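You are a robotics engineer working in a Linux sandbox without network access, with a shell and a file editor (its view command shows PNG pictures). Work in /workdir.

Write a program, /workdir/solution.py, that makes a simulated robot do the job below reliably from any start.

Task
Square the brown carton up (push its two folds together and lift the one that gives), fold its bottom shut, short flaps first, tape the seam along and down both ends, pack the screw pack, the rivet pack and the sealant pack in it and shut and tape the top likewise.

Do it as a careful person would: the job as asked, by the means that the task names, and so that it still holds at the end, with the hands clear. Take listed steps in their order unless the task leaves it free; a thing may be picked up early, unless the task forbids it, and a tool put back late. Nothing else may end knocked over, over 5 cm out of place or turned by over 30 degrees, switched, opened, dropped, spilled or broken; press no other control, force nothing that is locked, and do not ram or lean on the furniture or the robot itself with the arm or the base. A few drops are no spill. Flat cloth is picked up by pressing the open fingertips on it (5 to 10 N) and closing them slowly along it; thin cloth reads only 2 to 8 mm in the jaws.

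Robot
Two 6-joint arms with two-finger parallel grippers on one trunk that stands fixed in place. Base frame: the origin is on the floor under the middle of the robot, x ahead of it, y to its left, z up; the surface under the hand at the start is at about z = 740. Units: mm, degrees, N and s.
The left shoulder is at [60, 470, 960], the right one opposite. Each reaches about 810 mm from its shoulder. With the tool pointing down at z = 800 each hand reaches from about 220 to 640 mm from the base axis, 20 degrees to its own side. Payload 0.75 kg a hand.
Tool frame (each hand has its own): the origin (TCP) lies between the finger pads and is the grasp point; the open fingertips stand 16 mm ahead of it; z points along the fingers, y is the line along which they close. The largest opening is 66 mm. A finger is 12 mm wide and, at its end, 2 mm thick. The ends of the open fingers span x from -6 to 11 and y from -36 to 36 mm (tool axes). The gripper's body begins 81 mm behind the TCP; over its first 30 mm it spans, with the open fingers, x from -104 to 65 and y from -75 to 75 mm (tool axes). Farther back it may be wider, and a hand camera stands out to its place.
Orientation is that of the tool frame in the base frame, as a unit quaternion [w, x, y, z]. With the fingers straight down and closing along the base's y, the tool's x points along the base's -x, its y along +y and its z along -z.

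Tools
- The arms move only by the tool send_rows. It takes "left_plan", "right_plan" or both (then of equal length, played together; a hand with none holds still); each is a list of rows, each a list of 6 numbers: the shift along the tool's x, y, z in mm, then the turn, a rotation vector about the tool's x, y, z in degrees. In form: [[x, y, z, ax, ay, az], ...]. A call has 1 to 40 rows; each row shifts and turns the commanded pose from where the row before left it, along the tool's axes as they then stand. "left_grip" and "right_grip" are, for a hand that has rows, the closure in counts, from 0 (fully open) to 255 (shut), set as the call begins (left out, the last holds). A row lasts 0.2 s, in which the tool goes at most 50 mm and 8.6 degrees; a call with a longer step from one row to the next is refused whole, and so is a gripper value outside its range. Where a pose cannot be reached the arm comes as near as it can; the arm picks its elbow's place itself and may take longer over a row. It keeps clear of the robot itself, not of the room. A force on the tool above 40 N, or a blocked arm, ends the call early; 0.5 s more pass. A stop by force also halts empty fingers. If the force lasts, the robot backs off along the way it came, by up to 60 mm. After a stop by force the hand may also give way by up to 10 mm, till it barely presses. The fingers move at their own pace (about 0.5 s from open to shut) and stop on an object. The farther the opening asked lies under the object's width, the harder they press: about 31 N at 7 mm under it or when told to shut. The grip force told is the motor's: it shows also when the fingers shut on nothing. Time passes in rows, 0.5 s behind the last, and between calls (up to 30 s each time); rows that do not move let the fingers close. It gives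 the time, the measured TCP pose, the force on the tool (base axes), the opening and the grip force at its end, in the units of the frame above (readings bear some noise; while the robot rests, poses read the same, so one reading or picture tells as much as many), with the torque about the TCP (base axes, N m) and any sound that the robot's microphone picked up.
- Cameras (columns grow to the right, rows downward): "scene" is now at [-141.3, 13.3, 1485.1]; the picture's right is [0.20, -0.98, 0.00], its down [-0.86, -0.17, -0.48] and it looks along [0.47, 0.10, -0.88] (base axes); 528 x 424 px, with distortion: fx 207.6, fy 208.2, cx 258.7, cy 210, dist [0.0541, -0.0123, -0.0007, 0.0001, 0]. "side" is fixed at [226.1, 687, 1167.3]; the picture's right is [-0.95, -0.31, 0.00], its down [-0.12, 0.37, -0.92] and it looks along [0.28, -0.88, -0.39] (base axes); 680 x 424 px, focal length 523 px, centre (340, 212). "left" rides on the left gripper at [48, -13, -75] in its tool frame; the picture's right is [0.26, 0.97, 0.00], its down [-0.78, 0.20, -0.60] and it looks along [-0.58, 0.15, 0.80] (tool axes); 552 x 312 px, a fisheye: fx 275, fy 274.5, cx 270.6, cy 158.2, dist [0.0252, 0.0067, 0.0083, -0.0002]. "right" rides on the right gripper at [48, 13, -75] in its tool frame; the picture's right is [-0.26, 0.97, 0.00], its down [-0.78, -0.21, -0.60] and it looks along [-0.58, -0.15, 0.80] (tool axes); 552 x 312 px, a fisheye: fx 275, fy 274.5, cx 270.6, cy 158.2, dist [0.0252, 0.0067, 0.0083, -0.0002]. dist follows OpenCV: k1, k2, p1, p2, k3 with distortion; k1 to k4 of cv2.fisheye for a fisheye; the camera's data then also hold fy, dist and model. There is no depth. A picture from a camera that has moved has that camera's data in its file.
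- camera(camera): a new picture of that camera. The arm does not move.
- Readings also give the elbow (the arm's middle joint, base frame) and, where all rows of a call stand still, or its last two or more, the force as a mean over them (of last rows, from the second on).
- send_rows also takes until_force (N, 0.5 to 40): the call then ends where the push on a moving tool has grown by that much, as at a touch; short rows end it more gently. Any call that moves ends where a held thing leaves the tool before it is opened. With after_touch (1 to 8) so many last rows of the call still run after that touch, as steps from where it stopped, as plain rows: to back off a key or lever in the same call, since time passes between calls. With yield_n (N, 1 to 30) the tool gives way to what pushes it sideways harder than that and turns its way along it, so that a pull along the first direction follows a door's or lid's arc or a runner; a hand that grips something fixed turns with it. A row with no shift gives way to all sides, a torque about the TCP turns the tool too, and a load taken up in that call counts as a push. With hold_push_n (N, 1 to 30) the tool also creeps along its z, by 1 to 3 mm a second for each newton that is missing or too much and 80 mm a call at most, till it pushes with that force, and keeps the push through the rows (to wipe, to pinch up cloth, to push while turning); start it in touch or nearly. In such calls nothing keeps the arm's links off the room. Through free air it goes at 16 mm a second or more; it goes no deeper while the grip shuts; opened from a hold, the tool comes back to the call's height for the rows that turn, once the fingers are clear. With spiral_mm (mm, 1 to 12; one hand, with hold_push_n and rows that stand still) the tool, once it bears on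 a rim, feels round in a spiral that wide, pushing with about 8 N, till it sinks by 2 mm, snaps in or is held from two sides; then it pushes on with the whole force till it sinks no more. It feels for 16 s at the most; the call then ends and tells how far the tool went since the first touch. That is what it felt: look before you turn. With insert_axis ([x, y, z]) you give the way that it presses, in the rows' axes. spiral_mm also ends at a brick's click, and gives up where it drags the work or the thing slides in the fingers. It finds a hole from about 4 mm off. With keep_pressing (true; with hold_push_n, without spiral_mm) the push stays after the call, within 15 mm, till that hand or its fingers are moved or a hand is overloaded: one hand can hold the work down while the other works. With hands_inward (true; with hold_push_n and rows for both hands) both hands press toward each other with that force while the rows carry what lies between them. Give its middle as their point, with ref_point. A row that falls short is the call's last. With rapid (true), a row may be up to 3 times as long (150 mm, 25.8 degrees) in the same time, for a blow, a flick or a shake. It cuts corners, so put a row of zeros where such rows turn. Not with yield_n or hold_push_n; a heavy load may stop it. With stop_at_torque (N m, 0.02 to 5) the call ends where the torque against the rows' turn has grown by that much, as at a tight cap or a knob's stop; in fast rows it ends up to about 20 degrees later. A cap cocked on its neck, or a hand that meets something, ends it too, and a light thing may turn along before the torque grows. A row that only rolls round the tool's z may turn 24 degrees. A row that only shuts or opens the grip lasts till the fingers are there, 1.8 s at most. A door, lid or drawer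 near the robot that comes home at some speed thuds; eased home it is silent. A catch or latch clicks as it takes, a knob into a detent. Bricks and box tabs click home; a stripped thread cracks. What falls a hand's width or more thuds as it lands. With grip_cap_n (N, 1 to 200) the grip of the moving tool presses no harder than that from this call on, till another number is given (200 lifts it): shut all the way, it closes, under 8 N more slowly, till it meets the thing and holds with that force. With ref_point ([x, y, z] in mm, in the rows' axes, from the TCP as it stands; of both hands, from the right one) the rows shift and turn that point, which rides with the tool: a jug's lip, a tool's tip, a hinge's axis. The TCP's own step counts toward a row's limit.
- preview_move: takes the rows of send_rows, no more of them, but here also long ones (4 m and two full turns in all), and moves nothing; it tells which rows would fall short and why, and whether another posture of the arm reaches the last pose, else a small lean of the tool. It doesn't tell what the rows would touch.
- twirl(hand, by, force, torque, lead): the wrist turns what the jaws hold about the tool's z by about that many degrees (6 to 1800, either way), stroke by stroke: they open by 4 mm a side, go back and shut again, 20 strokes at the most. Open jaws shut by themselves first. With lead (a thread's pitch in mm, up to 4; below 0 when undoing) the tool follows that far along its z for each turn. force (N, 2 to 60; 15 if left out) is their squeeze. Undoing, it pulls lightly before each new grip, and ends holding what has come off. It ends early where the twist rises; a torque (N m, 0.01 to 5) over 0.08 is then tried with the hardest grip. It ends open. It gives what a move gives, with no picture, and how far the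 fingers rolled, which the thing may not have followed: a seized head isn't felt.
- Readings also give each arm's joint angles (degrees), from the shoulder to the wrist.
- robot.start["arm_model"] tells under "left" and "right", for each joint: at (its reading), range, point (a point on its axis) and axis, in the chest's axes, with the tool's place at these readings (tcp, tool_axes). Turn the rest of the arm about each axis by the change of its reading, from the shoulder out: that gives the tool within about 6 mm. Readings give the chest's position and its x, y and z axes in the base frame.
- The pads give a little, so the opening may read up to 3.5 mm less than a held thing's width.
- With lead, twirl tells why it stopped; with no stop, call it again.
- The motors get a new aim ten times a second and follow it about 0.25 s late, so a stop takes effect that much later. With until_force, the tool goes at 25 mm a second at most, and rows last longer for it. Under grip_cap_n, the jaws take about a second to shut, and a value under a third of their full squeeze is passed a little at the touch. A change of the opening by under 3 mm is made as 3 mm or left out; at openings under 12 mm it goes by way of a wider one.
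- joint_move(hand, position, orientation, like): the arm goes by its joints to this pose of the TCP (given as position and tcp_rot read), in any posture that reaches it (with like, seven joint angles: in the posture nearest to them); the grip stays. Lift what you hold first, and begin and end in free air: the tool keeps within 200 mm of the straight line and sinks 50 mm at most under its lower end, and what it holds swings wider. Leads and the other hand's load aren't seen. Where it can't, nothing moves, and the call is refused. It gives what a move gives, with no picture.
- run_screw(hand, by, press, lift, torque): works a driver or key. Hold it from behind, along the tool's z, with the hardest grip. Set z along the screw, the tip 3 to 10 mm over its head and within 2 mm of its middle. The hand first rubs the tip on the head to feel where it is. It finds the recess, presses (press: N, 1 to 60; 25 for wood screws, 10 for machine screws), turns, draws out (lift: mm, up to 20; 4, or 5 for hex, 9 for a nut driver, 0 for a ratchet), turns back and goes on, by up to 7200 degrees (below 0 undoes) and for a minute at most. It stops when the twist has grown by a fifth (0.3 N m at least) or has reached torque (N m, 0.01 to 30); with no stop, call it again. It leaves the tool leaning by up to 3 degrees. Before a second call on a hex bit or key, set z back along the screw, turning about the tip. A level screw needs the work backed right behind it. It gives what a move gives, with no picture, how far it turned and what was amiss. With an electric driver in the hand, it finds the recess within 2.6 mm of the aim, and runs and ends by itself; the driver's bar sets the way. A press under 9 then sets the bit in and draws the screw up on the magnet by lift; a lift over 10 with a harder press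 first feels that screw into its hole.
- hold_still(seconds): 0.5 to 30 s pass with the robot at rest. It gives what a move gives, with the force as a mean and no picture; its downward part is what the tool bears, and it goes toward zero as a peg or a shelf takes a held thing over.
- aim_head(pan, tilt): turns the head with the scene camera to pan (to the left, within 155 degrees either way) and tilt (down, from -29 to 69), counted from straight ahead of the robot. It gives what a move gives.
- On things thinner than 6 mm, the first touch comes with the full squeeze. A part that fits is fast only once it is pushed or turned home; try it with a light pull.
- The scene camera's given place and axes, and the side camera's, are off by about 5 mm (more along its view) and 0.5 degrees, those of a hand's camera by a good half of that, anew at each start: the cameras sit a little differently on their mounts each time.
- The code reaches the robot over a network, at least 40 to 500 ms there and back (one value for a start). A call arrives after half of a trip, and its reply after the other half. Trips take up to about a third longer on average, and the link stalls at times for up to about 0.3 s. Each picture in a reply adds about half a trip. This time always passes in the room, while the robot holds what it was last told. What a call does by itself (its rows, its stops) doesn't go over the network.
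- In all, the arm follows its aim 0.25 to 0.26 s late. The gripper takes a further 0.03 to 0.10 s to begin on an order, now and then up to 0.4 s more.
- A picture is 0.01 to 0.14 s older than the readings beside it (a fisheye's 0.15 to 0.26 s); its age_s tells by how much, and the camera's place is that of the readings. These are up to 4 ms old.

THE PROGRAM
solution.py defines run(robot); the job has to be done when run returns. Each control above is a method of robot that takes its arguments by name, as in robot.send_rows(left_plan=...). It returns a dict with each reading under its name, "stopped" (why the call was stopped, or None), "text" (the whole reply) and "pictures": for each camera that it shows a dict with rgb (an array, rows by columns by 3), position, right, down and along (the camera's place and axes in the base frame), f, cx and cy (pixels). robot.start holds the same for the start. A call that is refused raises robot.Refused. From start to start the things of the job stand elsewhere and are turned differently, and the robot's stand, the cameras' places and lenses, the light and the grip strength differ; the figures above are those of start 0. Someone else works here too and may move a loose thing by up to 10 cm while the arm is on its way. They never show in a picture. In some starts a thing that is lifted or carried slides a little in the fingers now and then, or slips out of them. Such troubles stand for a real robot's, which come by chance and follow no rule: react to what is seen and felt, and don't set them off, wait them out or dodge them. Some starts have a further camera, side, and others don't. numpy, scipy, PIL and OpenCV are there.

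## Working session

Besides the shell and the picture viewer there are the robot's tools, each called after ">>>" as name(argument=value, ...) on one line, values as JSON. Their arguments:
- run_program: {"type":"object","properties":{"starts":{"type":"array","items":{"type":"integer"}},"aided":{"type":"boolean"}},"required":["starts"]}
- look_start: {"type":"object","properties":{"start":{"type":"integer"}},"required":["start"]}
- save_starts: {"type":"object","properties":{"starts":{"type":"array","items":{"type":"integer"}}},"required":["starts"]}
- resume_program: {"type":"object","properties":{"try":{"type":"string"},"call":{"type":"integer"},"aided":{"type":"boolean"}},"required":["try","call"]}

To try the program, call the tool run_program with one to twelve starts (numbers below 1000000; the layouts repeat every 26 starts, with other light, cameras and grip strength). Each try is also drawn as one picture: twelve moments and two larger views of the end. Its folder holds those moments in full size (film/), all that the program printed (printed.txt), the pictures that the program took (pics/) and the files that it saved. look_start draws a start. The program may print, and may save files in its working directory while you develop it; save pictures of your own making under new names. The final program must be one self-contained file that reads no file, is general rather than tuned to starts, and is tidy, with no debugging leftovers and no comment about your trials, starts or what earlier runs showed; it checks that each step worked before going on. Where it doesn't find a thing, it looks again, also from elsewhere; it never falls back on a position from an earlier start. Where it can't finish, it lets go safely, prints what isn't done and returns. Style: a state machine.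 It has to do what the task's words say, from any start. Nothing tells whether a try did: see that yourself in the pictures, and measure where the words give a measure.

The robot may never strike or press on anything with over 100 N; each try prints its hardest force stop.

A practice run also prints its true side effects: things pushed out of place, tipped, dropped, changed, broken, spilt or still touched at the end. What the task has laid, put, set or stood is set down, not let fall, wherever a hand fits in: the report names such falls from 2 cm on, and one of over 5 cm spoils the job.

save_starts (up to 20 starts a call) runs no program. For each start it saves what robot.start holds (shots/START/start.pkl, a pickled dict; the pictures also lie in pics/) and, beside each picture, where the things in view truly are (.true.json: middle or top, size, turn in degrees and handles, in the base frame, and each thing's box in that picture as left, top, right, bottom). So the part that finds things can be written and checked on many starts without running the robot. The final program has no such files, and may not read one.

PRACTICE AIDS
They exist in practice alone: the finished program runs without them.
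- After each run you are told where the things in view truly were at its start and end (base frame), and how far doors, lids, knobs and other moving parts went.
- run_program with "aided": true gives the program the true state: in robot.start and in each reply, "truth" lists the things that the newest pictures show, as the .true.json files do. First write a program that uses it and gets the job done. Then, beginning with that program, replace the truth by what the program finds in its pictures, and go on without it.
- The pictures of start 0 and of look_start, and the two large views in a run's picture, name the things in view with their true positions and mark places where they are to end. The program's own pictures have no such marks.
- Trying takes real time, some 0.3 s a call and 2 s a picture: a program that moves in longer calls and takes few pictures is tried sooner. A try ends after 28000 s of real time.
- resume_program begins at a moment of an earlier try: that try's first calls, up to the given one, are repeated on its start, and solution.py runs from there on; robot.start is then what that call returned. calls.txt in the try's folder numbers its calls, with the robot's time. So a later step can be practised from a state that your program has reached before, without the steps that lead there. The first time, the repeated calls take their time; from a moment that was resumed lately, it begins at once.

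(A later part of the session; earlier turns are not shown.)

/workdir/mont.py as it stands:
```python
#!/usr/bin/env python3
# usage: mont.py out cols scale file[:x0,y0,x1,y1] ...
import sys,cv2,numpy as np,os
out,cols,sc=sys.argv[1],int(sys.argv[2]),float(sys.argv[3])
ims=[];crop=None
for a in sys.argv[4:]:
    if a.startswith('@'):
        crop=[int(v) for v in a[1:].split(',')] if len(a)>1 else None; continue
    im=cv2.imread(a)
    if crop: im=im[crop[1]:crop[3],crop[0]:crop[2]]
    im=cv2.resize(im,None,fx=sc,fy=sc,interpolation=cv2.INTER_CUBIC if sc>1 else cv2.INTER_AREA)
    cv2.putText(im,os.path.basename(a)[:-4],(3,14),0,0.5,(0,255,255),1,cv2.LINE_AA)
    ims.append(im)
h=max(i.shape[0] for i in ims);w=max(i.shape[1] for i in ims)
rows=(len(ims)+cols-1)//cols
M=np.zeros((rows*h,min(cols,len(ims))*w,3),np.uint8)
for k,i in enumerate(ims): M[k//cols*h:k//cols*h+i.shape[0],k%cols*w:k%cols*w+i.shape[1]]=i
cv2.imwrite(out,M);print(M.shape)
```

```bash
cd /workdir && cat src/view.py src/calib.py
```

```text
# ---------------------------------------------------------------- cameras

class View:
    """A picture with the camera that took it."""

    def __init__(self, picture):
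        self.rgb = np.asarray(picture["rgb"], np.uint8)
        R = np.column_stack([picture["right"], picture["down"], picture["along"]])
        self.pose = Pose(picture["position"], Rotation.from_matrix(R).as_matrix())
        self.focal = vec(picture["f"], picture.get("fy", picture["f"]))
        self.centre = vec(picture["cx"], picture["cy"])
        self.fisheye = picture.get("model") == "fisheye"
        self.dist = np.array(list(picture.get("dist", [])) + [0.0] * 5)[:5]
        self.smooth = cv2.GaussianBlur(self.rgb.astype(np.float32), (0, 0), 0.7) + 4
        logs = np.log(self.smooth)
        self.red, self.yellow = logs[..., 0] - logs[..., 1], logs[..., 1] - logs[..., 2]
        self.brown, self.off_brown = 0.55 * self.red + 0.83 * self.yellow, 0.83 * self.red - 0.55 * self.yellow
        self.light = self.smooth.max(2) / np.float32(np.percentile(self.smooth, 85))
        self.card = (ramp(self.brown, 0.21, 0.29) * ramp(self.brown, 0.66, 0.58) * ramp(np.abs(self.off_brown), 0.08, 0.05)
                     * ramp(self.light, 0.15, 0.25))
        self.dark = cv2.morphologyEx(((self.light < 0.55) & (self.brown < 0.25)).astype(np.float32), cv2.MORPH_OPEN,
                                     np.ones((5, 5)))

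    def project(self, points):
        c = (np.asarray(points, float) - self.pose.p) @ self.pose.R
        k = self.dist
        if self.fisheye:
            r = np.maximum(np.hypot(c[..., 0], c[..., 1]), 1e-9)
            t = np.arctan2(r, c[..., 2])
            s = t * (1 + k[0] * t ** 2 + k[1] * t ** 4 + k[2] * t ** 6 + k[3] * t ** 8) / r
            return c[..., :2] * s[..., None] * self.focal + self.centre
        depth = np.maximum(c[..., 2], 1e-3)
        x, y = c[..., 0] / depth, c[..., 1] / depth
        r2 = np.minimum(x * x + y * y, 4.0)
        s = 1 + k[0] * r2 + k[1] * r2 ** 2 + k[4] * r2 ** 3
        u = x * s + 2 * k[2] * x * y + k[3] * (r2 + 2 * x * x)
        v = y * s + k[2] * (r2 + 2 * y * y) + 2 * k[3] * x * y
        return np.stack([u, v], -1) * self.focal + self.centre

    def rays(self, pixels):
        pixels = np.asarray(pixels, float)
        K = np.array([[self.focal[0], 0, self.centre[0]], [0, self.focal[1], self.centre[1]], [0, 0, 1]])
        flat = pixels.reshape(-1, 1, 2)
        n = cv2.fisheye.undistortPoints(flat, K, self.dist[:4]) if self.fisheye else cv2.undistortPoints(flat, K, self.dist)
        d = np.concatenate([n.reshape(-1, 2), np.ones((len(flat), 1))], 1) @ self.pose.R.T
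        return (d / np.linalg.norm(d, axis=1, keepdims=True)).reshape(pixels.shape[:-1] + (3,))

    def at_height(self, pixels, z):
        d = self.rays(pixels)
        return self.pose.p + d * ((z - self.pose.p[2]) / d[..., 2])[..., None]

    def ground_map(self, image, pose, half, cell):
        """An image of this view laid out on the x-y plane of a pose: rows along x, columns along y."""
        x, y = np.meshgrid(*(np.arange(-h, h + cell / 2, cell) for h in half), indexing="ij")
        return sample(image, self.project(pose @ np.stack([x, y, 0 * x], -1)))


def sample(image, pixels, outside=0):
    pixels = np.asarray(pixels, np.float32)
    grid = pixels if pixels.ndim == 3 else pixels[None]
    values = cv2.remap(image, grid[..., 0], grid[..., 1], cv2.INTER_LINEAR, borderValue=outside)
    return values if pixels.ndim == 3 else values[0]


def ramp(value, zero, one):
    return np.clip((value - zero) / (one - zero), 0, 1)
# ---------------------------------------------------------------- fitting outlines to pictures

MOUNT = {"left": Pose((48.2, -12.9, -74.4), from_rotvec((-31.13, -23.98, 72.42))),
         "right": Pose((48.2, 12.9, -74.4), from_rotvec((-25.68, -33.38, 100.82)))}


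def nudge(pose, change):
    return pose @ Pose(change[:3], from_rotvec(change[3:6]))


class Outline:
    """Points on straight edges, each with the edge's direction and the side on which the outside lies."""

    def __init__(self, edges):
        rows = [(vec(*a) + f * (vec(*b) - a), unit(vec(*b) - a), out)
                for a, b, out, count in edges for f in (np.arange(count) + 0.5) / count]
        self.points, self.along, self.out = np.array(rows, float).transpose(1, 0, 2)

    def in_view(self, view, pose):
        pixels = view.project(pose @ self.points)
        along = view.project(pose @ (self.points + self.along)) - pixels
        normals = np.stack([-along[:, 1], along[:, 0]], 1) / (np.linalg.norm(along, axis=1, keepdims=True) + 1e-9)
        out = view.project(pose @ (self.points + self.out)) - pixels
        return pixels, normals * np.sign((out * normals).sum(1))[:, None]


class Scan:
    """Looks for an edge along short lines that cross the expected one."""

    def __init__(self, pixels, normals, reach):
        self.pixels, self.normals, self.reach = pixels, normals, reach
        self.steps = np.arange(-reach, reach + 0.1, 0.5)

    def __call__(self, image, offset, outside=0):
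        return sample(image, self.pixels[:, None] + (self.steps + offset)[None, :, None] * self.normals[:, None], outside)

    def border(self, mask, depth):
        """How much like the mask's border each place is."""
        return np.mean([self(mask, -d) - self(mask, d) for d in np.arange(0.5, depth)], 0)

    def contrast(self, view):
        return np.sqrt(np.linalg.norm(self(view.smooth, 1) - self(view.smooth, -1), axis=2) / 60)

    def best(self, score, least):
        """The lines that have an edge, its pixel on each, and their normals."""
        j = (score * np.exp(-0.5 * (self.steps / (1.5 * self.reach)) ** 2)).argmax(1)
        i = np.flatnonzero((score[np.arange(len(j)), j] > least) & (j > 0) & (j < len(self.steps) - 1))
        a, b, c = (score[i, j[i] + k] for k in (-1, 0, 1))
        along = self.steps[j[i]] + 0.5 * np.clip(0.5 * (a - c) / np.minimum(a - 2 * b + c, -1e-6), -1, 1)
        return i, self.pixels[i] + along[:, None] * self.normals[i], self.normals[i]


def flat_outline(slots):
    """Edges of the flat carton's upper layer, from the middle of the wall that lies underneath."""
    edges = []
    for s in (-1, 1):
        edges += [((-116.7, 50 * s, 7.4), (-116.7, 132.5 * s, 7.4), -X, 8), ((-116.7, 132.5 * s, 7.4), (47, 132.5 * s, 13.1), s * Y, 14),
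                  ((52.8, 136.3 * s, 13.3), (287, 136.3 * s, 13.3), s * Y, 20), ((287, 52 * s, 13.3), (287, 136.3 * s, 13.3), X, 8)]
        if slots:
            edges += [((47, 52 * s, 13.1), (47, 132 * s, 13.1), X, 8), ((52.8, 52 * s, 13.3), (52.8, 132 * s, 13.3), -X, 8)]
    return Outline(edges)


FLAT_RIM, FLAT_TOP, FLAT_MIDDLE = flat_outline(False), flat_outline(True), vec(85, 0, 12)
FINGERS = Outline([edge for s in (-1, 1) for edge in (((-3.5, 34 * s, 12), (-14, 36.7 * s, -20), -X, 8),
                                                      ((10.5, 38 * s, 8), (17.3, 48.5 * s, -22.3), X, 8))])


def match_flat(view, pose, reach):
    """Points of the flat carton's outline with the pixels and normals of the edges found near them."""
    outline = FLAT_RIM if reach > 6 else FLAT_TOP
    scan = Scan(*outline.in_view(view, pose), reach)
    if reach > 6:
        score = scan.border(view.card, 8)
    else:
        score = scan.contrast(view) * (scan(view.card, -2) > 0.6) * (scan(view.light, -2) > 0.85 * scan(view.light, -7))
    i, pixels, normals = scan.best(score * (scan(view.dark, 4, 1) < 0.5), 0.45)
    return outline.points[i], pixels, normals


def misses(view, pose, matches):
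    points, pixels, normals = matches
    return ((view.project(pose @ points) - pixels) * normals).sum(1)


def search_flat(view):
    """The flat carton's pose on the bench from one picture of the whole bench, or None."""
    best = (0.55, None)
    for yaw in range(-180, 0, 3):
        frame = on_bench(450, -200, yaw) + 12 * Z
        card = view.ground_map(view.card, frame, (800, 800), 8)
        score = 2.1 * cv2.blur(card, (33, 51)) - 1.5 * cv2.blur(card, (39, 57))
        i, j = np.unravel_index(score.argmax(), score.shape)
        if score[i, j] > best[0]:
            best = (score[i, j], frame @ Pose((8 * i - 800, 8 * j - 800, 0)))
    if best[1] is None:
        return None

    def slot_darkness(pose):
        strips = [view.ground_map(view.light, pose @ Pose((50, y, 13)), (16, 35), 2).mean(1) for y in (-92, 92)]
        return sum(np.median(strip) - strip.min() for strip in strips)

    return max((refine_flat(view, best[1] @ Pose(R=turn(Z, half)) @ Pose(-FLAT_MIDDLE)) for half in (0, 180)), key=slot_darkness)


def refine_flat(view, pose):
    start = vec(*pose.p[:2], heading(pose.R[:, 0]))
    x = start
    for reach in (8, 4, 2.5):
        matches = match_flat(view, on_bench(*x), reach)
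        x = least_squares(lambda x: np.r_[misses(view, on_bench(*x), matches) * 5 / reach, (x - start) / 30], x, loss="cauchy").x
    return on_bench(*x)


class Calibration:
    """Finds the joints' zero errors and the cameras' seats from pictures of the flat carton and of the fingers."""

    ARM_SPREAD = vec(1.8, 0.9, 0.9, 4, 2.5, 4, 3, 3, 5, 0.35, 0.35, 0.35)
    SPREAD = np.r_[ARM_SPREAD, ARM_SPREAD, 5, 5, 8, 0.5, 0.5, 0.5, 40, 40, 5]

    def __init__(self, scene, flat):
        self.scene, self.scene_pose, self.first_flat = scene, scene.pose, flat
        self.shots = []
        self.x = np.zeros(len(self.SPREAD))
        self.apply(self.x)

    def apply(self, x):
        x = x * self.SPREAD
        self.zero = {h: x[12 * k:12 * k + 6] for k, h in enumerate(HANDS)}
        self.mount = {h: nudge(MOUNT[h], x[12 * k + 6:]) for k, h in enumerate(HANDS)}
        self.scene_error = x[24:30]
        self.scene.pose = nudge(self.scene_pose, self.scene_error)
        self.flat = self.first_flat @ Pose((x[30], x[31], 0), turn(Z, x[32]))
        self.tools = [arm_points(hand, q + self.zero[hand])[2] for hand, q, _, _, _ in self.shots]
        for tool, (hand, _, view, _, _) in zip(self.tools, self.shots):
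            view.pose = tool @ self.mount[hand]

    def add(self, hand, q, view):
        """Takes in a hand camera's picture at read joint angles q, if the carton can be made out in it."""
        view.pose = MOUNT[hand]
        scan = Scan(*FINGERS.in_view(view, Pose()), 26)
        i, pixels, normals = scan.best(scan.border(view.light, 2) * (scan(view.dark, -4) > 0.5) * (scan(view.dark, -8) > 0.5)
                                       * (scan(view.dark, 5) + scan(view.dark, 14) < 0.5), 0.15)
        fingers = FINGERS.points[i], pixels, normals
        told, change = arm_points(hand, q + self.zero[hand])[2] @ self.mount[hand], np.zeros(6)
        for reach in (45, 25, 15, 8, 5, 3, 2.5):
            view.pose = nudge(told, change)
            matches = match_flat(view, self.flat, reach)

            def residuals(c):
                view.pose = nudge(told, c)
                return np.r_[misses(view, self.flat, matches) * 5 / reach, c[:3] / 15, c[3:] / 5]

            change = least_squares(residuals, change, loss="cauchy").x
        view.pose = nudge(told, change)
        good = np.abs(misses(view, self.flat, matches)) < 1.0
        if good.sum() >= 70:
            self.shots.append((hand, q, view, tuple(m[good] for m in matches), fingers))

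    def residuals(self, x):
        self.apply(x)
        parts = [x, misses(self.scene, self.flat, self.scene_matches)]
        for tool, (_, _, view, carton, fingers) in zip(self.tools, self.shots):
            parts += [misses(view, self.flat, carton) / 3, misses(view, tool, fingers) / 3]
        return np.concatenate(parts)

    def solve(self):
        """Fits all pictures together and drops those that disagree with the others."""
        while True:
            self.apply(self.x)
            self.scene_matches = match_flat(self.scene, refine_flat(self.scene, self.flat), 2.5)
            for loss in ("soft_l1", "cauchy"):
                self.x = least_squares(self.residuals, self.x, loss=loss, max_nfev=12).x
            self.apply(self.x)
            errors = [np.abs(misses(view, self.flat, carton)).mean() for _, _, view, carton, _ in self.shots]
            if max(errors, default=0) < 1.6:
                return errors
            del self.shots[int(np.argmax(errors))]
```

```bash
cd /workdir && cat exp/dev.py dry.py last.sh; cat solution.py
```

```text
# loads the sources into one namespace
import sys, pickle, json, os, glob
ORDER=open('/workdir/src/ORDER').read().split()
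for _n in ORDER: exec(compile(open(f'/workdir/src/{_n}.py').read(),f'/workdir/src/{_n}.py','exec'))
np.set_printoptions(precision=1,suppress=True,linewidth=200)
def log(*a):
    with open('log.txt','a') as f: print(*a,file=f)
def short(n): return ''.join('K' if w=='back' else w[0] for w in n.split())
class Proxy:
    """counts and logs the calls, keeps pictures with the calibrated state"""
    def __init__(s,robot): s.r=robot; s.start=robot.start; s.Refused=robot.Refused; s.n=0; s.job=None; s.seen={}; s.quiet=False; s.ex=[]; s.clock=0
    def __getattr__(s,name):
        def call(**kw):
            r=getattr(s.r,name)(**kw); s.n+=1; j=s.job
            if name=='camera':
                c=kw['camera']; p=r['pictures'][c]; T=r.get('truth') or []
                T={t['name'].replace('brown carton ',''):t for t in (T['things'] if isinstance(T,dict) else T)}; s.seen.update(T)
                cv2.imwrite(f'p{s.n:03d}_{c}.png',np.asarray(p['rgb'])[:,:,::-1])
                pickle.dump(dict(pic=p,truth=T,cam=c,at={h:j.arms.at(h) for h in HANDS},q={h:j.arms.joints(h) for h in HANDS},w=j.arms.width,state=state(j)[0]),open(f'p{s.n:03d}_{c}.pkl','wb'))
            elif name=='send_rows':
                s.seen={}; s.clock=r['clock']
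                s.ex+=[l.replace('the force on the tool ','').split('; the comm')[0].replace('approached as far as the arm can','').replace(' (1 is at the shoulder)','').replace('(the readings are from after the stop)','') for l in r['text'].split('\n') if not l.startswith(('clock','left_','right_','chest','head','left joints','right joints','stops so far'))]
            return r
        return call
def ints(v): return '['+' '.join(str(int(round(x))) for x in v)+']'
_move=Arms.move
def _logged(a,*p,**k):
    P=a.robot; P.ex=[]; ok=_move(a,*p,**k); o=f"#{P.n} t{P.clock:.0f}"
    for h in HANDS:
        if h in k or h in (k.get('grip') or {}):
            T,G=a.at(h),a.aim(h); o+=f" {h[0].upper()}{ints(T.p)} e{ints(T.p-G.p)} a{np.linalg.norm(rotvec(G.R.T@T.R)):.0f} F{ints(a.force[h])} w{a.width[h]:.0f}"
            if ok: open('joints2.txt','a').write(json.dumps([h,P.n,a.goal[h].tolist(),a.joints(h).tolist(),a.give[h].tolist(),a.drift[h].tolist(),a.force[h].tolist()])+'\n')
    if any(P.ex) or not P.quiet: log(o,*P.ex)
    return ok
Arms.move=_logged
def state(j): return {k:v for k,v in j.__dict__.items() if k not in('robot','arms')},{k:v for k,v in j.arms.__dict__.items() if k in('zero','command','angles','goal','give','drift','unsettled','friction')}
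def begin(robot,resume=None):
    P=Proxy(robot); j=Job(P); P.job=j
    if resume:
        P.n,(a,b)=pickle.load(open(glob.glob(f'/workdir/runs/{resume[0]}*/ck_{resume[1]}.pkl')[0],'rb')); j.__dict__.update(a); j.arms.__dict__.update(b)
        if 'goal' not in b:
            for h in HANDS: j.arms.goal[h]=min(postures(h,b['command'][h]),key=lambda q:np.abs(q-b.get('angles',j.arms.angles)[h]).sum())+b['zero'][h]
    return j
def mark(j,name=''):
    j.arms.read(j.robot.hold_still(seconds=0.5)); pickle.dump((j.robot.n,state(j)),open(f'ck_{j.robot.n}.pkl','wb')); log('== checkpoint',j.robot.n,name)
def peek(j,*cams):
    for c in cams: j.robot.camera(camera=c)
    tell(j)
def tell(j):
    o=f'   truth@{j.robot.n}:'
    for n,t in sorted(j.robot.seen.items()):
        if 'now' in t and (abs(t['now'])>2.5 and short(n)!='Kw'): o+=f" {short(n)}={t['now']:.0f}"
        elif n in('brown carton','red tape gun'): o+=f" [{n.split()[-1]} {' '.join(str(int(x)) for x in t['centre'])} y{t['yaw']:.0f} t{t['tilt']:.0f}]"
    log(o)
def load(f):
    d=pickle.load(open(f,'rb')); v=View(d['pic']); c=d['cam']; s=d['state']
    if c=='scene': v.pose=nudge(v.pose,s['scene_error'])
    elif c!='side': v.pose=d['at'][c]@s['mount'][c]
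    return v,d
def aim_cam(j,hand,eye,at,nod=8,near=None):
    best=None
    for roll in range(0,360,10):
        T=Pose(eye,axes(vec(*at)-eye,x=turn(Z,roll)@X))@MOUNT[hand].inv(); T=T.about(vec(*eye),T.R[:,1],-nod)
        q=j.arms.solve(hand,T,PARK,margin=8)
        if q is None or q[4]<15: continue
        c=np.abs(q-PARK).sum()-T.p[2]
        if best is None or c<best[0]: best=(c,q)
    return best[1]
def true_box(j,cam='scene'):
    "frame of the standing carton from the truth: centre on the bench, x along the seam to the right; and the wall angle"
    peek(j,cam); S=j.robot.seen; f=vec(*S['brown carton']['centre'])-3*X; yaw=S['brown carton']['yaw']
    th=next((S[k]['now'] for k in('left wall','right wall') if k in S),90)
    return on_bench(*f[:2],yaw)@Pose((0,86.8,0)),th

def true_top(j,cam='scene'):
    "frame of the upper opening from the truth (standing carton, either end up)"
    peek(j,cam); S=j.robot.seen; c={k:vec(*S[n]['centre']) for k,n in dict(f='brown carton',K='back wall',l='left wall',r='right wall').items() if n in S}
    m=(c['f']+c['K'])/2 if 'K' in c and 'f' in c else (c['l']+c['r'])/2
    yaw=wrap(S['brown carton']['yaw']+80,180)-80
    return on_bench(*(m+getattr(j,'off',-3*X))[:2],yaw)+(183.2 if m[2]>830 else 99)*Z
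#!/usr/bin/env python3
# kinematic dry run of solution.py: prints the joint angles after each move with -v
import sys,os,runpy; sys.path.insert(0,'/workdir/exp'); os.makedirs('/tmp/dry',exist_ok=True); os.chdir('/tmp/dry'); open('log.txt','w')
import dev; from dev import *
class Fake:
    Refused=KeyError
    def __init__(s):
        s.start=pickle.load(open('/workdir/shots/75/start.pkl' if os.path.exists('/workdir/shots/75') else '/workdir/shots/23/start.pkl','rb')); s.a=Arms(s); s.t=0
    def reply(s,**k):
        r=dict(s.start,text='',stopped=None,clock=s.t)
        for h in HANDS:
            c=s.a.command[h]; q=s.a.angles[h]
            r.update({h+'_position':c.p,h+'_tcp_rot':np.roll(Rotation.from_matrix(c.R).as_quat(),1),h+'_joint angles':np.insert(q,2,0),h+'_gripper_width':s.a.width[h]})
        return r
    def send_rows(s,**k):
        o=''; QQ={}
        for h in HANDS:
            if h+'_grip' in k: s.a.width[h]=66*(1-k[h+'_grip']/255)
            Q=[]
            for row in k.get(h+'_plan',[]):
                s.a.command[h]=nudge(s.a.command[h],row); s.a.reading[h]=s.a.command[h]; s.a.angles[h]=s.a.joints(h); Q.append(s.a.angles[h])
            if Q: QQ[h]=Q=np.array(Q); n=len(Q); o+=f' {h[0]} {s.a.command[h].p.round()} {Q[-1].round()} |J5|>{np.abs(Q[:,4]).min():.0f}'
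        s.t+=n*.2+.7
        import geo
        best=min(geo.apart(*[geo.body(h,QQ[h][i] if h in QQ else s.a.angles[h],s.a.width[h]) for h in HANDS]) for i in range(n))
        if best[0]<25: print(f't{s.t:.0f} !! arms gap',*best)
        if '-v' in sys.argv: print(f't{s.t:.0f}',' '.join(o.replace('.','').split()))
        return s.reply()
    def camera(s,camera):
        r=s.reply(); r['pictures']=dict(r['pictures']); r['pictures'].setdefault(camera,r['pictures']['scene']); r['truth']=s.truth; return r
    def __getattr__(s,n): return s.reply
F=Fake(); b=dev.begin
def begin(robot,resume=None):
    F.truth=[]
    if resume: F.truth=[t for f in sorted(glob.glob(f'/workdir/runs/{resume[0]}*/p[0-9]*.pkl')) if int(f.split('/p')[-1][:3])<=resume[1] for t in pickle.load(open(f,'rb'))['truth'].values()]
    j=b(robot,resume); F.a.command=dict(j.arms.command); F.a.angles=dict(j.arms.angles)
    F.a.reading=dict(F.a.command)
    for h in HANDS: F.a.angles[h]=F.a.joints(h)
    j.arms.read(F.reply()); return j
dev.begin=begin
runpy.run_path('/workdir/solution.py')['run'](F); print('dry ok, time',round(F.t))
#!/bin/bash
# show the log of the newest run and make a montage of its pictures: last.sh cols scale [glob]
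cd $(ls -d /workdir/runs/*/ | sort | tail -1); pwd; cut -c1-${W:-230} log.txt
python3 -c "import cv2,numpy;cv2.imwrite(\"/workdir/v/a.png\",numpy.zeros((8,8,3),numpy.uint8))"; [ -n "$1" ] && /workdir/mont.py /workdir/v/a.png $1 $2 $4 ${3:-p[0-9]*.png}
import sys; sys.path.insert(0,'/workdir/exp')
from geo import *
def run(robot):
    j=begin(robot,('010',33)); a=j.arms; fake=robot.__class__.__name__=='Fake'
    C=j.flat; a.unsettled=set(HANDS)
    def here():
        nonlocal C
        peek(j,'scene')
        if not fake: t=j.robot.seen['brown carton']; C=on_bench(t['centre'][0]-3,t['centre'][1],t['yaw'])
    def P(C,h,x,z=0,F=(0,0,0)): return touching(C,vec(x,0,min(13,7.3+(x+120)*.035)+2+z),slanted(h,dict(left=38,right=5)[h]),F)
    def drag(spots,move,N):
        D=C@Pose((85,0,0))@Pose((*move[:2],0),turn(Z,move[2]))@Pose((-85,0,0)); log('want',D.p.round(),heading(D.R[:,0]).round())
        a.move(**{h:a.solve(h,P(C,h,x,40),PARK) for h,x in spots.items()}); a.settle(*spots)
        a.move(step=8,**{h:[P(C,h,x),P(C,h,x,0,-N*Z)] for h,x in spots.items()})
        def way(h,x): u=unit(D@(x,0,0)-C@(x,0,0)+1e-6)*(np.linalg.norm(D@(x,0,0)-C@(x,0,0))>3); return [P(C.toward(D,s),h,x,0,-N*Z).pushing(.4*N*u) for s in(.1,.4,.7,1)]
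        a.move(step=10,swing=3,**{h:way(h,x) for h,x in spots.items()})
        a.move(step=15,**{h:[P(D,h,x,0,-N*Z),P(D,h,x),P(D,h,x,40)] for h,x in spots.items()}); here()
    drag(dict(right=85),(-20,60,0),8)
    drag(dict(right=85),(0,0,-20),8)
    drag(dict(right=240),(0,-60,0),6)
    drag(dict(right=240,left=-90),(0,0,20),7)
    drag(dict(right=240,left=-90),(10,10,-12),7)
```

```bash
cd /workdir && for f in standup fold1 fold2 fold3 fold4 fold5 flip1 tape1 tape2 gunlib; do echo "#### $f"; cat exp/$f.py; done
```

```text
#### standup
import sys; sys.path.insert(0,'/workdir/exp')
from geo import *
C=on_bench(427,-155,-92); th=56
def hold(y,z,roll): return C@Pose((170*cosd(th),y,z),turn(X,-roll)@axes(Y,x=X))
H=5.4+170*sind(th)
def run(robot):
    j=begin(robot,('014',70)); a=j.arms
    j.park('left')
    a.move(right=a.aim('right')+vec(0,0,60))
    a.move(right=a.solve('right',hold(-165,H+110,10),vec(70,30,140,-70,-90,0)),grip=dict(right=36))
    assert a.move(right=[hold(-165,H+4,15),hold(-85,H,15),hold(-70,H+60,15)],step=15); peek(j,'side')
    a.move(grip=dict(right=0),wait=3); peek(j,'side')
    for r in (25,45,70,90):
        z=221*sind(r)+175*cosd(r)+15
        a.move(right=hold(-85+r*1.7,z,r),step=15,swing=5); peek(j,'side')
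    a.move(right=hold(68,218,90),step=5); peek(j,'side'); mark(j)
    a.move(grip=dict(right=30),wait=2); a.move(right=hold(68,330,90)); peek(j,'side'); mark(j)
#### fold1
import sys; sys.path.insert(0,'/workdir/exp')
from geo import *
def run(robot):
    j=begin(robot,('026',88)); a=j.arms
    T=a.aim('right'); U=T.about(T.p,Z,12)+vec(0,115,3); a.move(right=[T+25*Z,U+22*Z,U],step=15)
    T=a.at('right'); B=on_bench(*T.p[:2],-80)@Pose((0,-86.8,0)); j.box=B
    def P(s,phi,off=4,up=0):
        r=np.interp(phi,(30,80),(70,55)); y=np.interp(phi,(25,60),(22,0))
        t=np.interp(phi,(0,130),(50,22)); u=r*sind(phi)-off*cosd(phi); v=r*cosd(phi)+off*sind(phi)
        return B@tip_at((s*(121.8-u),y,183.2+v+up),axes((-s*sind(t),0,-cosd(t)),x=s*X))
    a.move(left=a.solve('left',P(-1,0,70,40),PARK),grip=dict(left=56))
    a.move(left=P(-1,0,50))
    a.steer(left=[P(-1,0,o) for o in (35,20,10)])
    last=-10
    for top in (20,40,60,90,110,130):
        a.steer(left=[P(-1,f) for f in np.arange(last+10,top+1,10)]); peek(j,'scene'); last=top
        if top>80:
            last=top-70
            a.move(step=10,left=[P(-1,f,off=8) for f in np.linspace(top,last,5)]); peek(j,'scene')
    a.move(left=P(-1,30,30,30)); peek(j,'scene','side')
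    mark(j)
#### fold2
import sys; sys.path.insert(0,'/workdir/exp')
from geo import *
def run(robot):
    j=begin(robot,('030',138)); a=j.arms; j.robot.quiet=False
    B=on_bench(411,-152,-81); j.box=B
    def P(s,phi,off=4,up=0):
        r=np.interp(phi,(30,80),(70,55)); y=0
        t=np.interp(phi,(0,130),(45,20)); u=r*sind(phi)-off*cosd(phi); v=r*cosd(phi)+off*sind(phi)
        return B@tip_at((s*(121.8-u),y,183.2+v+up),axes((-s*sind(t),0,-cosd(t)),x=s*X))
    def G(phi,up=0): return B@Pose((0,-86.8,186.8),turn(X,-phi))@Pose((-72,0,62+up),axes((sind(42),0,-cosd(42)),x=-X))
    a.move(left=[a.aim('left')+30*Z,G(0,60)],grip=dict(left=36)); a.move(left=G(0),step=15); a.steer(left=[G(0)]); a.move(grip=dict(left=0),wait=3)
    a.move(grip=dict(right=30),wait=2); T=a.aim('right'); hold=T
    a.move(right=[T+50*Z,(T+100*Z).about(T.p+100*Z,X,30)]); peek(j,'scene')
    a.move(right=a.solve('right',P(1,0,50,70),PARK),grip=dict(right=56)); a.move(right=P(1,0,25))
    j.robot.quiet=True
    a.steer(right=[P(1,f) for f in range(0,101,10)]); peek(j,'scene'); j.robot.quiet=False
    mark(j)
    a.move(right=[P(1,50,10),P(1,30,20,60)]); peek(j,'scene')
    def H(phi,up=0): return B@Pose((0,86.8,186.8),turn(X,phi))@Pose((72,0,62+up),axes((-sind(25),0,-cosd(25)),x=X))
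    a.move(right=H(0,60),grip=dict(right=36)); a.move(right=H(0),step=15); a.steer(right=[H(0)]); a.move(grip=dict(right=0),wait=3); peek(j,'scene'); mark(j)
    for f in (10,20,30,45):
        a.move(left=G(f),step=5,swing=3); peek(j,'scene')
#### fold3
import sys; sys.path.insert(0,'/workdir/exp')
from geo import *
def run(robot):
    j=begin(robot,('033',159)); a=j.arms
    def here():
        nonlocal H
        j.box=true_box(j)[0]; H=j.box+183.2*Z
    H=None; here()
    def G(s,phi,x,r,t,dz=0,eye=-X): return H@Pose((0,s*86.8,3.6+dz),turn(X,s*phi))@Pose((x,0,r),axes((-sind(t),0,-cosd(t)),x=eye))
    def Q(x,y,h,t=35): return H@tip_at((x,y,h),axes((sind(t),0,-cosd(t)),x=-X))
    arc=lambda f,r,off=4:(121.8-r*sind(f)+off*cosd(f),r*cosd(f)+off*sind(f))
    def L(f,r=58): x,h=arc(f,r); return Q(-x,-14,h,36)
    def K(f,up=0): x,h=arc(f,56); return G(1,0,x,h+13+up,3,eye=X)
    a.move(grip=dict(left=36),wait=2); a.move(left=a.aim('left').back(60)); a.move(left=[L(10,75),L(45),L(75),L(104)],grip=dict(left=14),step=15); here()
    T=a.aim('right'); a.move(right=[T+55*Z,T+125*Z]); a.move(right=a.solve('right',K(50,68),PARK),grip=dict(right=44)); a.steer(right=[K(50,60)])
    a.move(right=[K(50),K(70),K(95)],step=12); peek(j,'scene'); a.move(grip=dict(right=0),wait=3); here(); mark(j)
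    T=a.aim('right'); hinge=H@vec(0,86.8,3.6); log(H.inv()@a.at('right').p)
    for f in (15,30,42,52): a.move(right=T.about(hinge,H.R[:,0],f),swing=3); peek(j,'scene')
    mark(j)
    a.move(left=[L(50),Q(-80,-20,85),Q(-80,40,85),Q(-80,40,48)],grip=dict(left=0),step=20); a.steer(left=[Q(-80,40,51)]); peek(j,'scene')
    a.move(grip=dict(right=16),wait=2); T=a.aim('right'); a.move(right=[T.back(75)+8*Z,T.back(95)+20*Z,T.back(100)+50*Z],step=20); peek(j,'scene')
    a.move(left=[Q(-80,86.8-66*sind(f),6+66*cosd(f)-12-(f-55)*.5) for f in (55,65,75,90)],step=8); here(); mark(j)
    F=lambda f,dz=0:G(-1,f,88,60,62,dz)
    a.move(right=a.solve('right',F(0).back(60)+40*Z,a.joints('right')),grip=dict(right=36))
    a.move(right=[F(0).back(55)+10*Z,F(0)],step=15); a.steer(right=[F(0)]); a.move(grip=dict(right=0),wait=3); peek(j,'scene')
    a.move(right=[F(f,-6) for f in (20,40,62)],swing=4); peek(j,'scene')
    a.move(left=[Q(-80,30,75),Q(-60,0,85)],step=20); a.move(left=Q(-60,0,25),grip=dict(left=66),step=10); peek(j,'scene')
    a.move(grip=dict(right=14),wait=2); a.move(right=a.aim('right')+70*H.R[:,0],step=15); peek(j,'scene')
    a.move(left=Q(-60,0,-35),step=10); here(); peek(j,'side'); mark(j)
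#### fold4
import sys; sys.path.insert(0,'/workdir/exp')
from geo import *
def run(robot):
    j=begin(robot,('035',181)); a=j.arms
    def here():
        nonlocal H
        j.box=true_box(j)[0]; H=j.box+183.2*Z; assert abs(j.robot.seen['brown carton']['tilt']-90)<12
    H=None; here()
    def G(s,phi,x,r,t,dz=0,eye=-X): return H@Pose((0,s*86.8,3.6+dz),turn(X,s*phi))@Pose((x,0,r),axes((-sind(t),0,-cosd(t)),x=eye))
    def Q(x,y,h,t=35): return H@tip_at((x,y,h),axes((sind(t),0,-cosd(t)),x=-X))
    Bk=lambda f,dz=0:G(1,f,-88,60,-72,dz)
    F=lambda f,dz=0:G(-1,f,88,60,62,dz)
    a.move(left=[Q(-90,0,30,40),Q(-150,10,55,50),a.solve('left',Bk(46)+-65*H.R[:,0],vec(45,30,90,-40,-30,0))],step=20); a.move(grip=dict(left=30)); a.steer(left=[Bk(46)+-55*H.R[:,0]])
    a.steer(left=[Bk(46)]); peek(j,'scene'); a.move(grip=dict(left=0),wait=3); here()
    T=a.at('right').back(6); a.move(grip=dict(right=18),right=T,wait=1); a.move(right=[T+90*H.R[:,0],T+120*H.R[:,0]+60*Z],step=20); here(); mark(j)
    a.move(right=a.solve('right',F(0).back(70)+30*Z,vec(0,0,110,60,80,60)),grip=dict(right=36))
    a.move(right=[F(0).back(55)+10*Z,F(0)],step=15); a.steer(right=[F(0)]); a.move(grip=dict(right=0),wait=3); here()
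    a.move(right=[F(f,-6) for f in (20,40,67)],left=Bk(67,-6),swing=4); here()
    a.move(right=F(35),swing=4); a.move(grip=dict(right=30),wait=1); a.move(right=a.aim('right')+65*H.R[:,0],step=15); here()
    arc=lambda s,x,f,r,t,dy=0,press=0:Q(x,s*(86.8-r*sind(f)+6*cosd(f))+dy,3.6+r*cosd(f)+4*sind(f)-press,t)
    a.move(right=[arc(-1,135,15,85,-35),arc(-1,75,15,75,-30)],grip=dict(right=0))
    a.move(right=[arc(-1,75,f,68,-30,0,p) for f,p in ((35,0),(55,8),(75,18),(90,35))],step=10); here()
    a.move(left=Bk(35),swing=4); a.move(grip=dict(left=30),wait=1); a.move(left=a.aim('left')+-65*H.R[:,0],step=15); here(); mark(j)
    a.move(left=[a.solve('left',arc(1,-150,12,85,42,-33),PARK),arc(1,-75,12,72,40,-33)],grip=dict(left=66))
    a.move(left=[arc(1,-75,f,r,35,-33,p) for f,p,r in ((35,0,62),(55,10,58),(75,25,55),(90,45,53))],step=10); here()
    a.move(right=a.aim('right')+120*Z); j.park('right'); here(); peek(j,'side'); mark(j)
#### fold5
import sys; sys.path.insert(0,'/workdir/exp')
from geo import *
def run(robot):
    j=begin(robot,('026',88)); a=j.arms; fake=robot.__class__.__name__=='Fake'
    W=on_bench(405,-145,-75); top=W+183.2*Z
    def here(c='scene'):
        nonlocal top
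        if not fake: top=true_top(j,c); assert abs(j.robot.seen['brown carton']['tilt']-90)<12
    T=a.aim('right'); U=W@Pose((0,SIDE,218),axes(-Z,x=X)); a.move(right=[T+25*Z,U+25*Z,U],step=15); peek(j,'scene')
    hold=U.pushing(-4*Z)
    a.move(left=a.solve('left',on_short_flap(top,'left',0,22,gap=70)+40*Z,PARK),grip=dict(left=56)); a.settle('left')
    a.move(left=[on_short_flap(top,'left',0,22,gap=g) for g in(55,4)],right=hold,step=10)
    A=(15,30,45,60,80,104)
    a.move(left=[on_short_flap(top,'left',f,np.interp(f,(25,60),(22,0)),force=3.5) for f in A],right=[hold.pushing(-3*cosd(f)*top.R[:,0]) for f in A],step=6); peek(j,'scene')
    def fork(h):
        a.move(**{h:[on_short_flap(top,h,75),on_short_flap(top,h,50),on_short_flap(top,h,-10,tilt=55),forking(top,h,-10)+-10*Z]},step=15)
        a.move(grip={h:40},**{h:[forking(top,h,50),forking(top,h,75,force=2),forking(top,h,96,force=4)]},step=8); peek(j,'scene')
        a.move(grip={h:0},wait=3); here()
    fork('left'); mark(j)
    a.move(right=U); a.move(grip=dict(right=30),wait=2)
    a.move(right=[U+70*Z,a.solve('right',on_short_flap(top,'right',0,gap=50)+70*Z,PARK)]); a.move(right=on_short_flap(top,'right',0,gap=25),grip=dict(right=56)); here()
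    hold=a.aim('left').pushing(-6*Z)
    a.move(right=[on_short_flap(top,'right',f,force=3.5*(f>0)) for f in (0,*A)],left=[hold.pushing(3*cosd(f)*(f>0)*top.R[:,0]) for f in (0,*A)],step=6); peek(j,'scene')
    fork('right'); mark(j)
    G={h:a.aim(h) for h in HANDS}
    def bent(h,f): s=OWN_SIDE[h]; return G[h].about(top@(0,s*SIDE,BOARD),top.R[:,0],s*f)
    a.move(**{h:[bent(h,f).pushing(-4*Z) for f in (15,30,45,52)] for h in HANDS},swing=3); peek(j,'scene','side'); mark(j)
    def out(h):
        s=OWN_SIDE[h]; a.move(**{h:bent(h,35)},swing=4); T=bent(h,35)+4*Z
        a.move(grip={h:16},**{h:T},wait=1); a.move(**{h:[T.back(45),T.back(85)]},step=15); here()
    def push(h,w):
        s=OWN_SIDE[h]; P=on_long_flap(top,h,8,w)
        a.move(**{h:[P+s*60*top.R[:,0],P]},grip={h:w},step=20)
        a.move(**{h:[on_long_flap(top,h,f,w,force=F) for f,F in((25,0),(45,3),(65,6),(80,9),(90,15))]},step=7); here()
    out('right'); a.move(left=bent('left',48).pushing(-8*Z)); push('right',0); mark(j)
    out('left'); push('left',66)
    a.move(right=[on_long_flap(top,'right',90),on_long_flap(top,'right',90)+100*Z]); j.park('right'); here('side'); mark(j)
#### flip1
import sys; sys.path.insert(0,'/workdir/exp')
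from geo import *
def run(robot):
    j=begin(robot,('039',289)); a=j.arms; a.unsettled=set(HANDS)
    def hold(B,h,tilt,out=0,F=0,roll=0):
        o={}
        for hand,s in(('left',-1),('right',1)):
            R=axes((-s*sind(tilt),0,-cosd(tilt)),x=Z)@turn(Z,-s*roll)
            o[hand]=(B@tip_at((s*(125+out),0,h),R)).pushing(-s*F*B.R[:,0],B@(s*124,0,h))
        return o
    def path(*L): return {h:[p[h] for p in L] for h in HANDS}
    B=j.box; near=dict(left=vec(45,30,90,100,30,70),right=vec(0,20,100,60,80,50))
    a.move(grip=dict(left=66,right=66),**{h:a.solve(h,p,near[h]) for h,p in hold(B,240,70,70).items()}); a.settle(*HANDS); log(a.friction)
    a.move(step=20,**path(hold(B,135,70,40),hold(B,135,70,10))); a.move(step=3,**path(hold(B,135,70,0),hold(B,135,70,0,14))); peek(j,'side')
    a.move(step=8,**hold(B,165,70,0,14)); peek(j,'side'); robot.hold_still(seconds=3); j.robot.n+=1; peek(j,'side')
    B1=on_bench(410,-190,-78)
    a.move(step=12,swing=3,**hold(B1,200,90,0,14)); peek(j,'side'); mark(j)
    for r in (45,90,135,180):
        a.move(swing=5,**hold(B1,200,90,0,14,r)); peek(j,'side')
    a.move(step=12,swing=3,**path(hold(B1,100,58,0,14,180),hold(B1,55,55,0,14,180))); peek(j,'side')
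    a.move(step=8,**path(hold(B1,55,55,0,0,180),hold(B1,65,55,40,0,180))); a.move(**hold(B1,240,70,70,0,180)); j.park(*HANDS)
    peek(j,'scene','side'); mark(j)
#### tape1
import sys; sys.path.insert(0,'/workdir/exp')
from geo import *
def run(robot):
    j=begin(robot,('042',299)); a=j.arms; fake=robot.__class__.__name__=='Fake'
    H=j.H; d=-H.R[:,0]; PAD=vec(-43,-17.9,-2)
    grasp=lambda al:Pose(PAD,axes((sind(al),0,-cosd(al)),x=X)).back(9)
    def see(c='side'): j.robot.camera(camera=c); true_gun(j)
    G=on_bench(439,-569,13)+29*Z; T=G@grasp(0)
    Q=lambda x,y,h,t=40:H@tip_at((x,y,h),axes((sind(t),0,-cosd(t)),x=-X))
    a.move(right=T.back(6),left=Q(-95,0,40),step=20); a.steer(right=[T]); a.move(grip=dict(right=0),wait=3,left=[Q(-95,0,2),Q(-95,0,2).pushing(-14*Z)],step=8); see('scene')
    a.move(right=T+260*Z,step=20); see('scene')
    out=unit(vec(340,-30,0)); S=Pose(SHOULDER['right']*(1,1,0)+440*out+(740+154+43)*Z,axes(-out,x=-Z))@Pose(-PAD)
    hang=lambda g,al:(g@grasp(al)).pushing(4.5*Z,g@(20,0,0))
    q=lambda T:a.solve('right',T,vec(0,0,100,0,0,0))
    a.move(right=q((S+90*Z)@grasp(48)),step=25,swing=6); see()
    a.move(right=[hang(S+10*Z,48),(S@grasp(48)).pushing(-5*Z)],step=10); see()
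    a.move(right=[(S@grasp(al)).pushing(-5*Z) for al in (36,24,12,0)],swing=4); see()
    a.move(right=hang(S+140*Z,0)); see(); mark(j)
    def gun(x,z,lean,n=0,N=0,T=0):
        R=axes(np.cross(Z,d),x=-cosd(lean)*Z-sind(lean)*d); p=H@(x,0,z); g=Pose(p-R@ROLL0,R)
        F=H.R@(-N*vec(sind(n),0,cosd(n))+T*vec(-cosd(n),0,sind(n))); c=g@PAD
        twist=(np.cross(p-c,F)+np.cross(g@(20,0,0)-c,4.5*Z))@R[:,2]/1000*8
        return (g@grasp(0)).about(c,R[:,2],twist).pushing(4.5*Z,g@(20,0,0)).pushing(F,p)
    def go(*pts,step=6): a.move(right=[gun(*p) for p in pts],step=step,swing=4); see()
    edge=lambda s,n:(s*123.6+12.5*sind(n),12.5*cosd(n))
    go((170,-45,-8),step=25)
    go((136,-45,-8),(136,-45,-8,90,2),step=4)
    go((136,-45,-8,90,4))
    go((136,-35,-8,90,3,2),(136,-5,-8,90,3,2))
    go(*[(*edge(1,n),-5,n,3,2) for n in (90,60,30,0)],(100,12.5,0,0,5,2))
    go((20,12.5,5,0,6,2)); tell(j); mark(j)
    go((20,12.5,5,0,9,0))
    a.move(left=[Q(-95,0,2),Q(-110,0,50),PARK])
    go((-115,12.5,45,0,8,2)); tell(j); mark(j)
    go(*[(*edge(-1,n),52,n,N,2) for n,N in ((0,6),(-30,4),(-60,2),(-90,1.5))]); tell(j)
    go((-130,-50,55,-90,1.5,2)); tell(j); mark(j)
    for L in (38,25,10): go((-130,-50,L,-90,1.5,1)); tell(j)
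    go((-190,-30,10),(-190,60,0)); peek(j,'scene')
#### tape2
import sys; sys.path.insert(0,'/workdir/exp')
from gunlib import *
def run(robot):
    j=begin(robot,('043',327)); a=j.arms; H=j.H
    def see(c='side'): j.robot.camera(camera=c); 'red tape gun' in j.robot.seen and true_gun(j)
    def go(*pts,step=6): a.move(right=[gunpose(H,*p) for p in pts],step=step,swing=4); see()
    Q=lambda x,y,h,t=72,az=-32:H@tip_at((x,y,h),turn(Z,az)@axes((sind(t),0,-cosd(t)),x=-X))
    a.move(left=[Q(-95,0,4,40,0),Q(-105,0,40,40,0),a.solve('left',Q(-95,58,35),PARK)],grip=dict(left=30)); a.move(left=[Q(-95,58,7),Q(-95,58,7).pushing(-14*Z)],step=6); see()
    go((-110,12.5,20,0,5),step=12)
    go((-138,10,25,0,3),step=3)
    go((-140,-12,40))
    go((-136,-12,42,-90,2))
    go((-136,-12,42,-90,5)); mark(j)
    go((-136,-35,46,-90,5))
    go((-136,-55,48,-90,5)); tell(j)
    go((-136,-55,48),(-150,-55,48),step=15)
    a.move(left=[Q(-95,58,7),Q(-95,58,25),Q(-200,110,25),Q(-400,110,60)]); a.move(left=PARK); go((-200,-45,25),step=15); go((-235,-45,15),step=15); go((-270,-45,10),step=15); go((-220,60,0),(120,80,0),step=25); mark(j)
    a.move(left=aim_cam(j,'left',H@(-290,0,110),H@(-110,0,-10)),grip=dict(left=66)); peek(j,'left')
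#### gunlib
from geo import *
PAD=vec(-43,-17.9,-2)
grasp=lambda al:Pose(PAD,axes((sind(al),0,-cosd(al)),x=X)).back(9)
def gunpose(H,x,z,lean,n=0,N=0,T=0,y=0):
    d=-H.R[:,0]
    R=axes(np.cross(Z,d),x=-cosd(lean)*Z-sind(lean)*d); p=H@(x,y,z); g=Pose(p-R@ROLL0,R)
    F=H.R@(-N*vec(sind(n),0,cosd(n))+T*vec(-cosd(n),0,sind(n))); c=g@PAD
    twist=(np.cross(p-c,F)+np.cross(g@(20,0,0)-c,4.5*Z))@R[:,2]/1000*12
    return (g@grasp(0)).about(c,R[:,2],twist).pushing(4.5*Z,g@(20,0,0)).pushing(F,p)
edge=lambda s,n:(s*123.6+12.5*sind(n),12.5*cosd(n))
```

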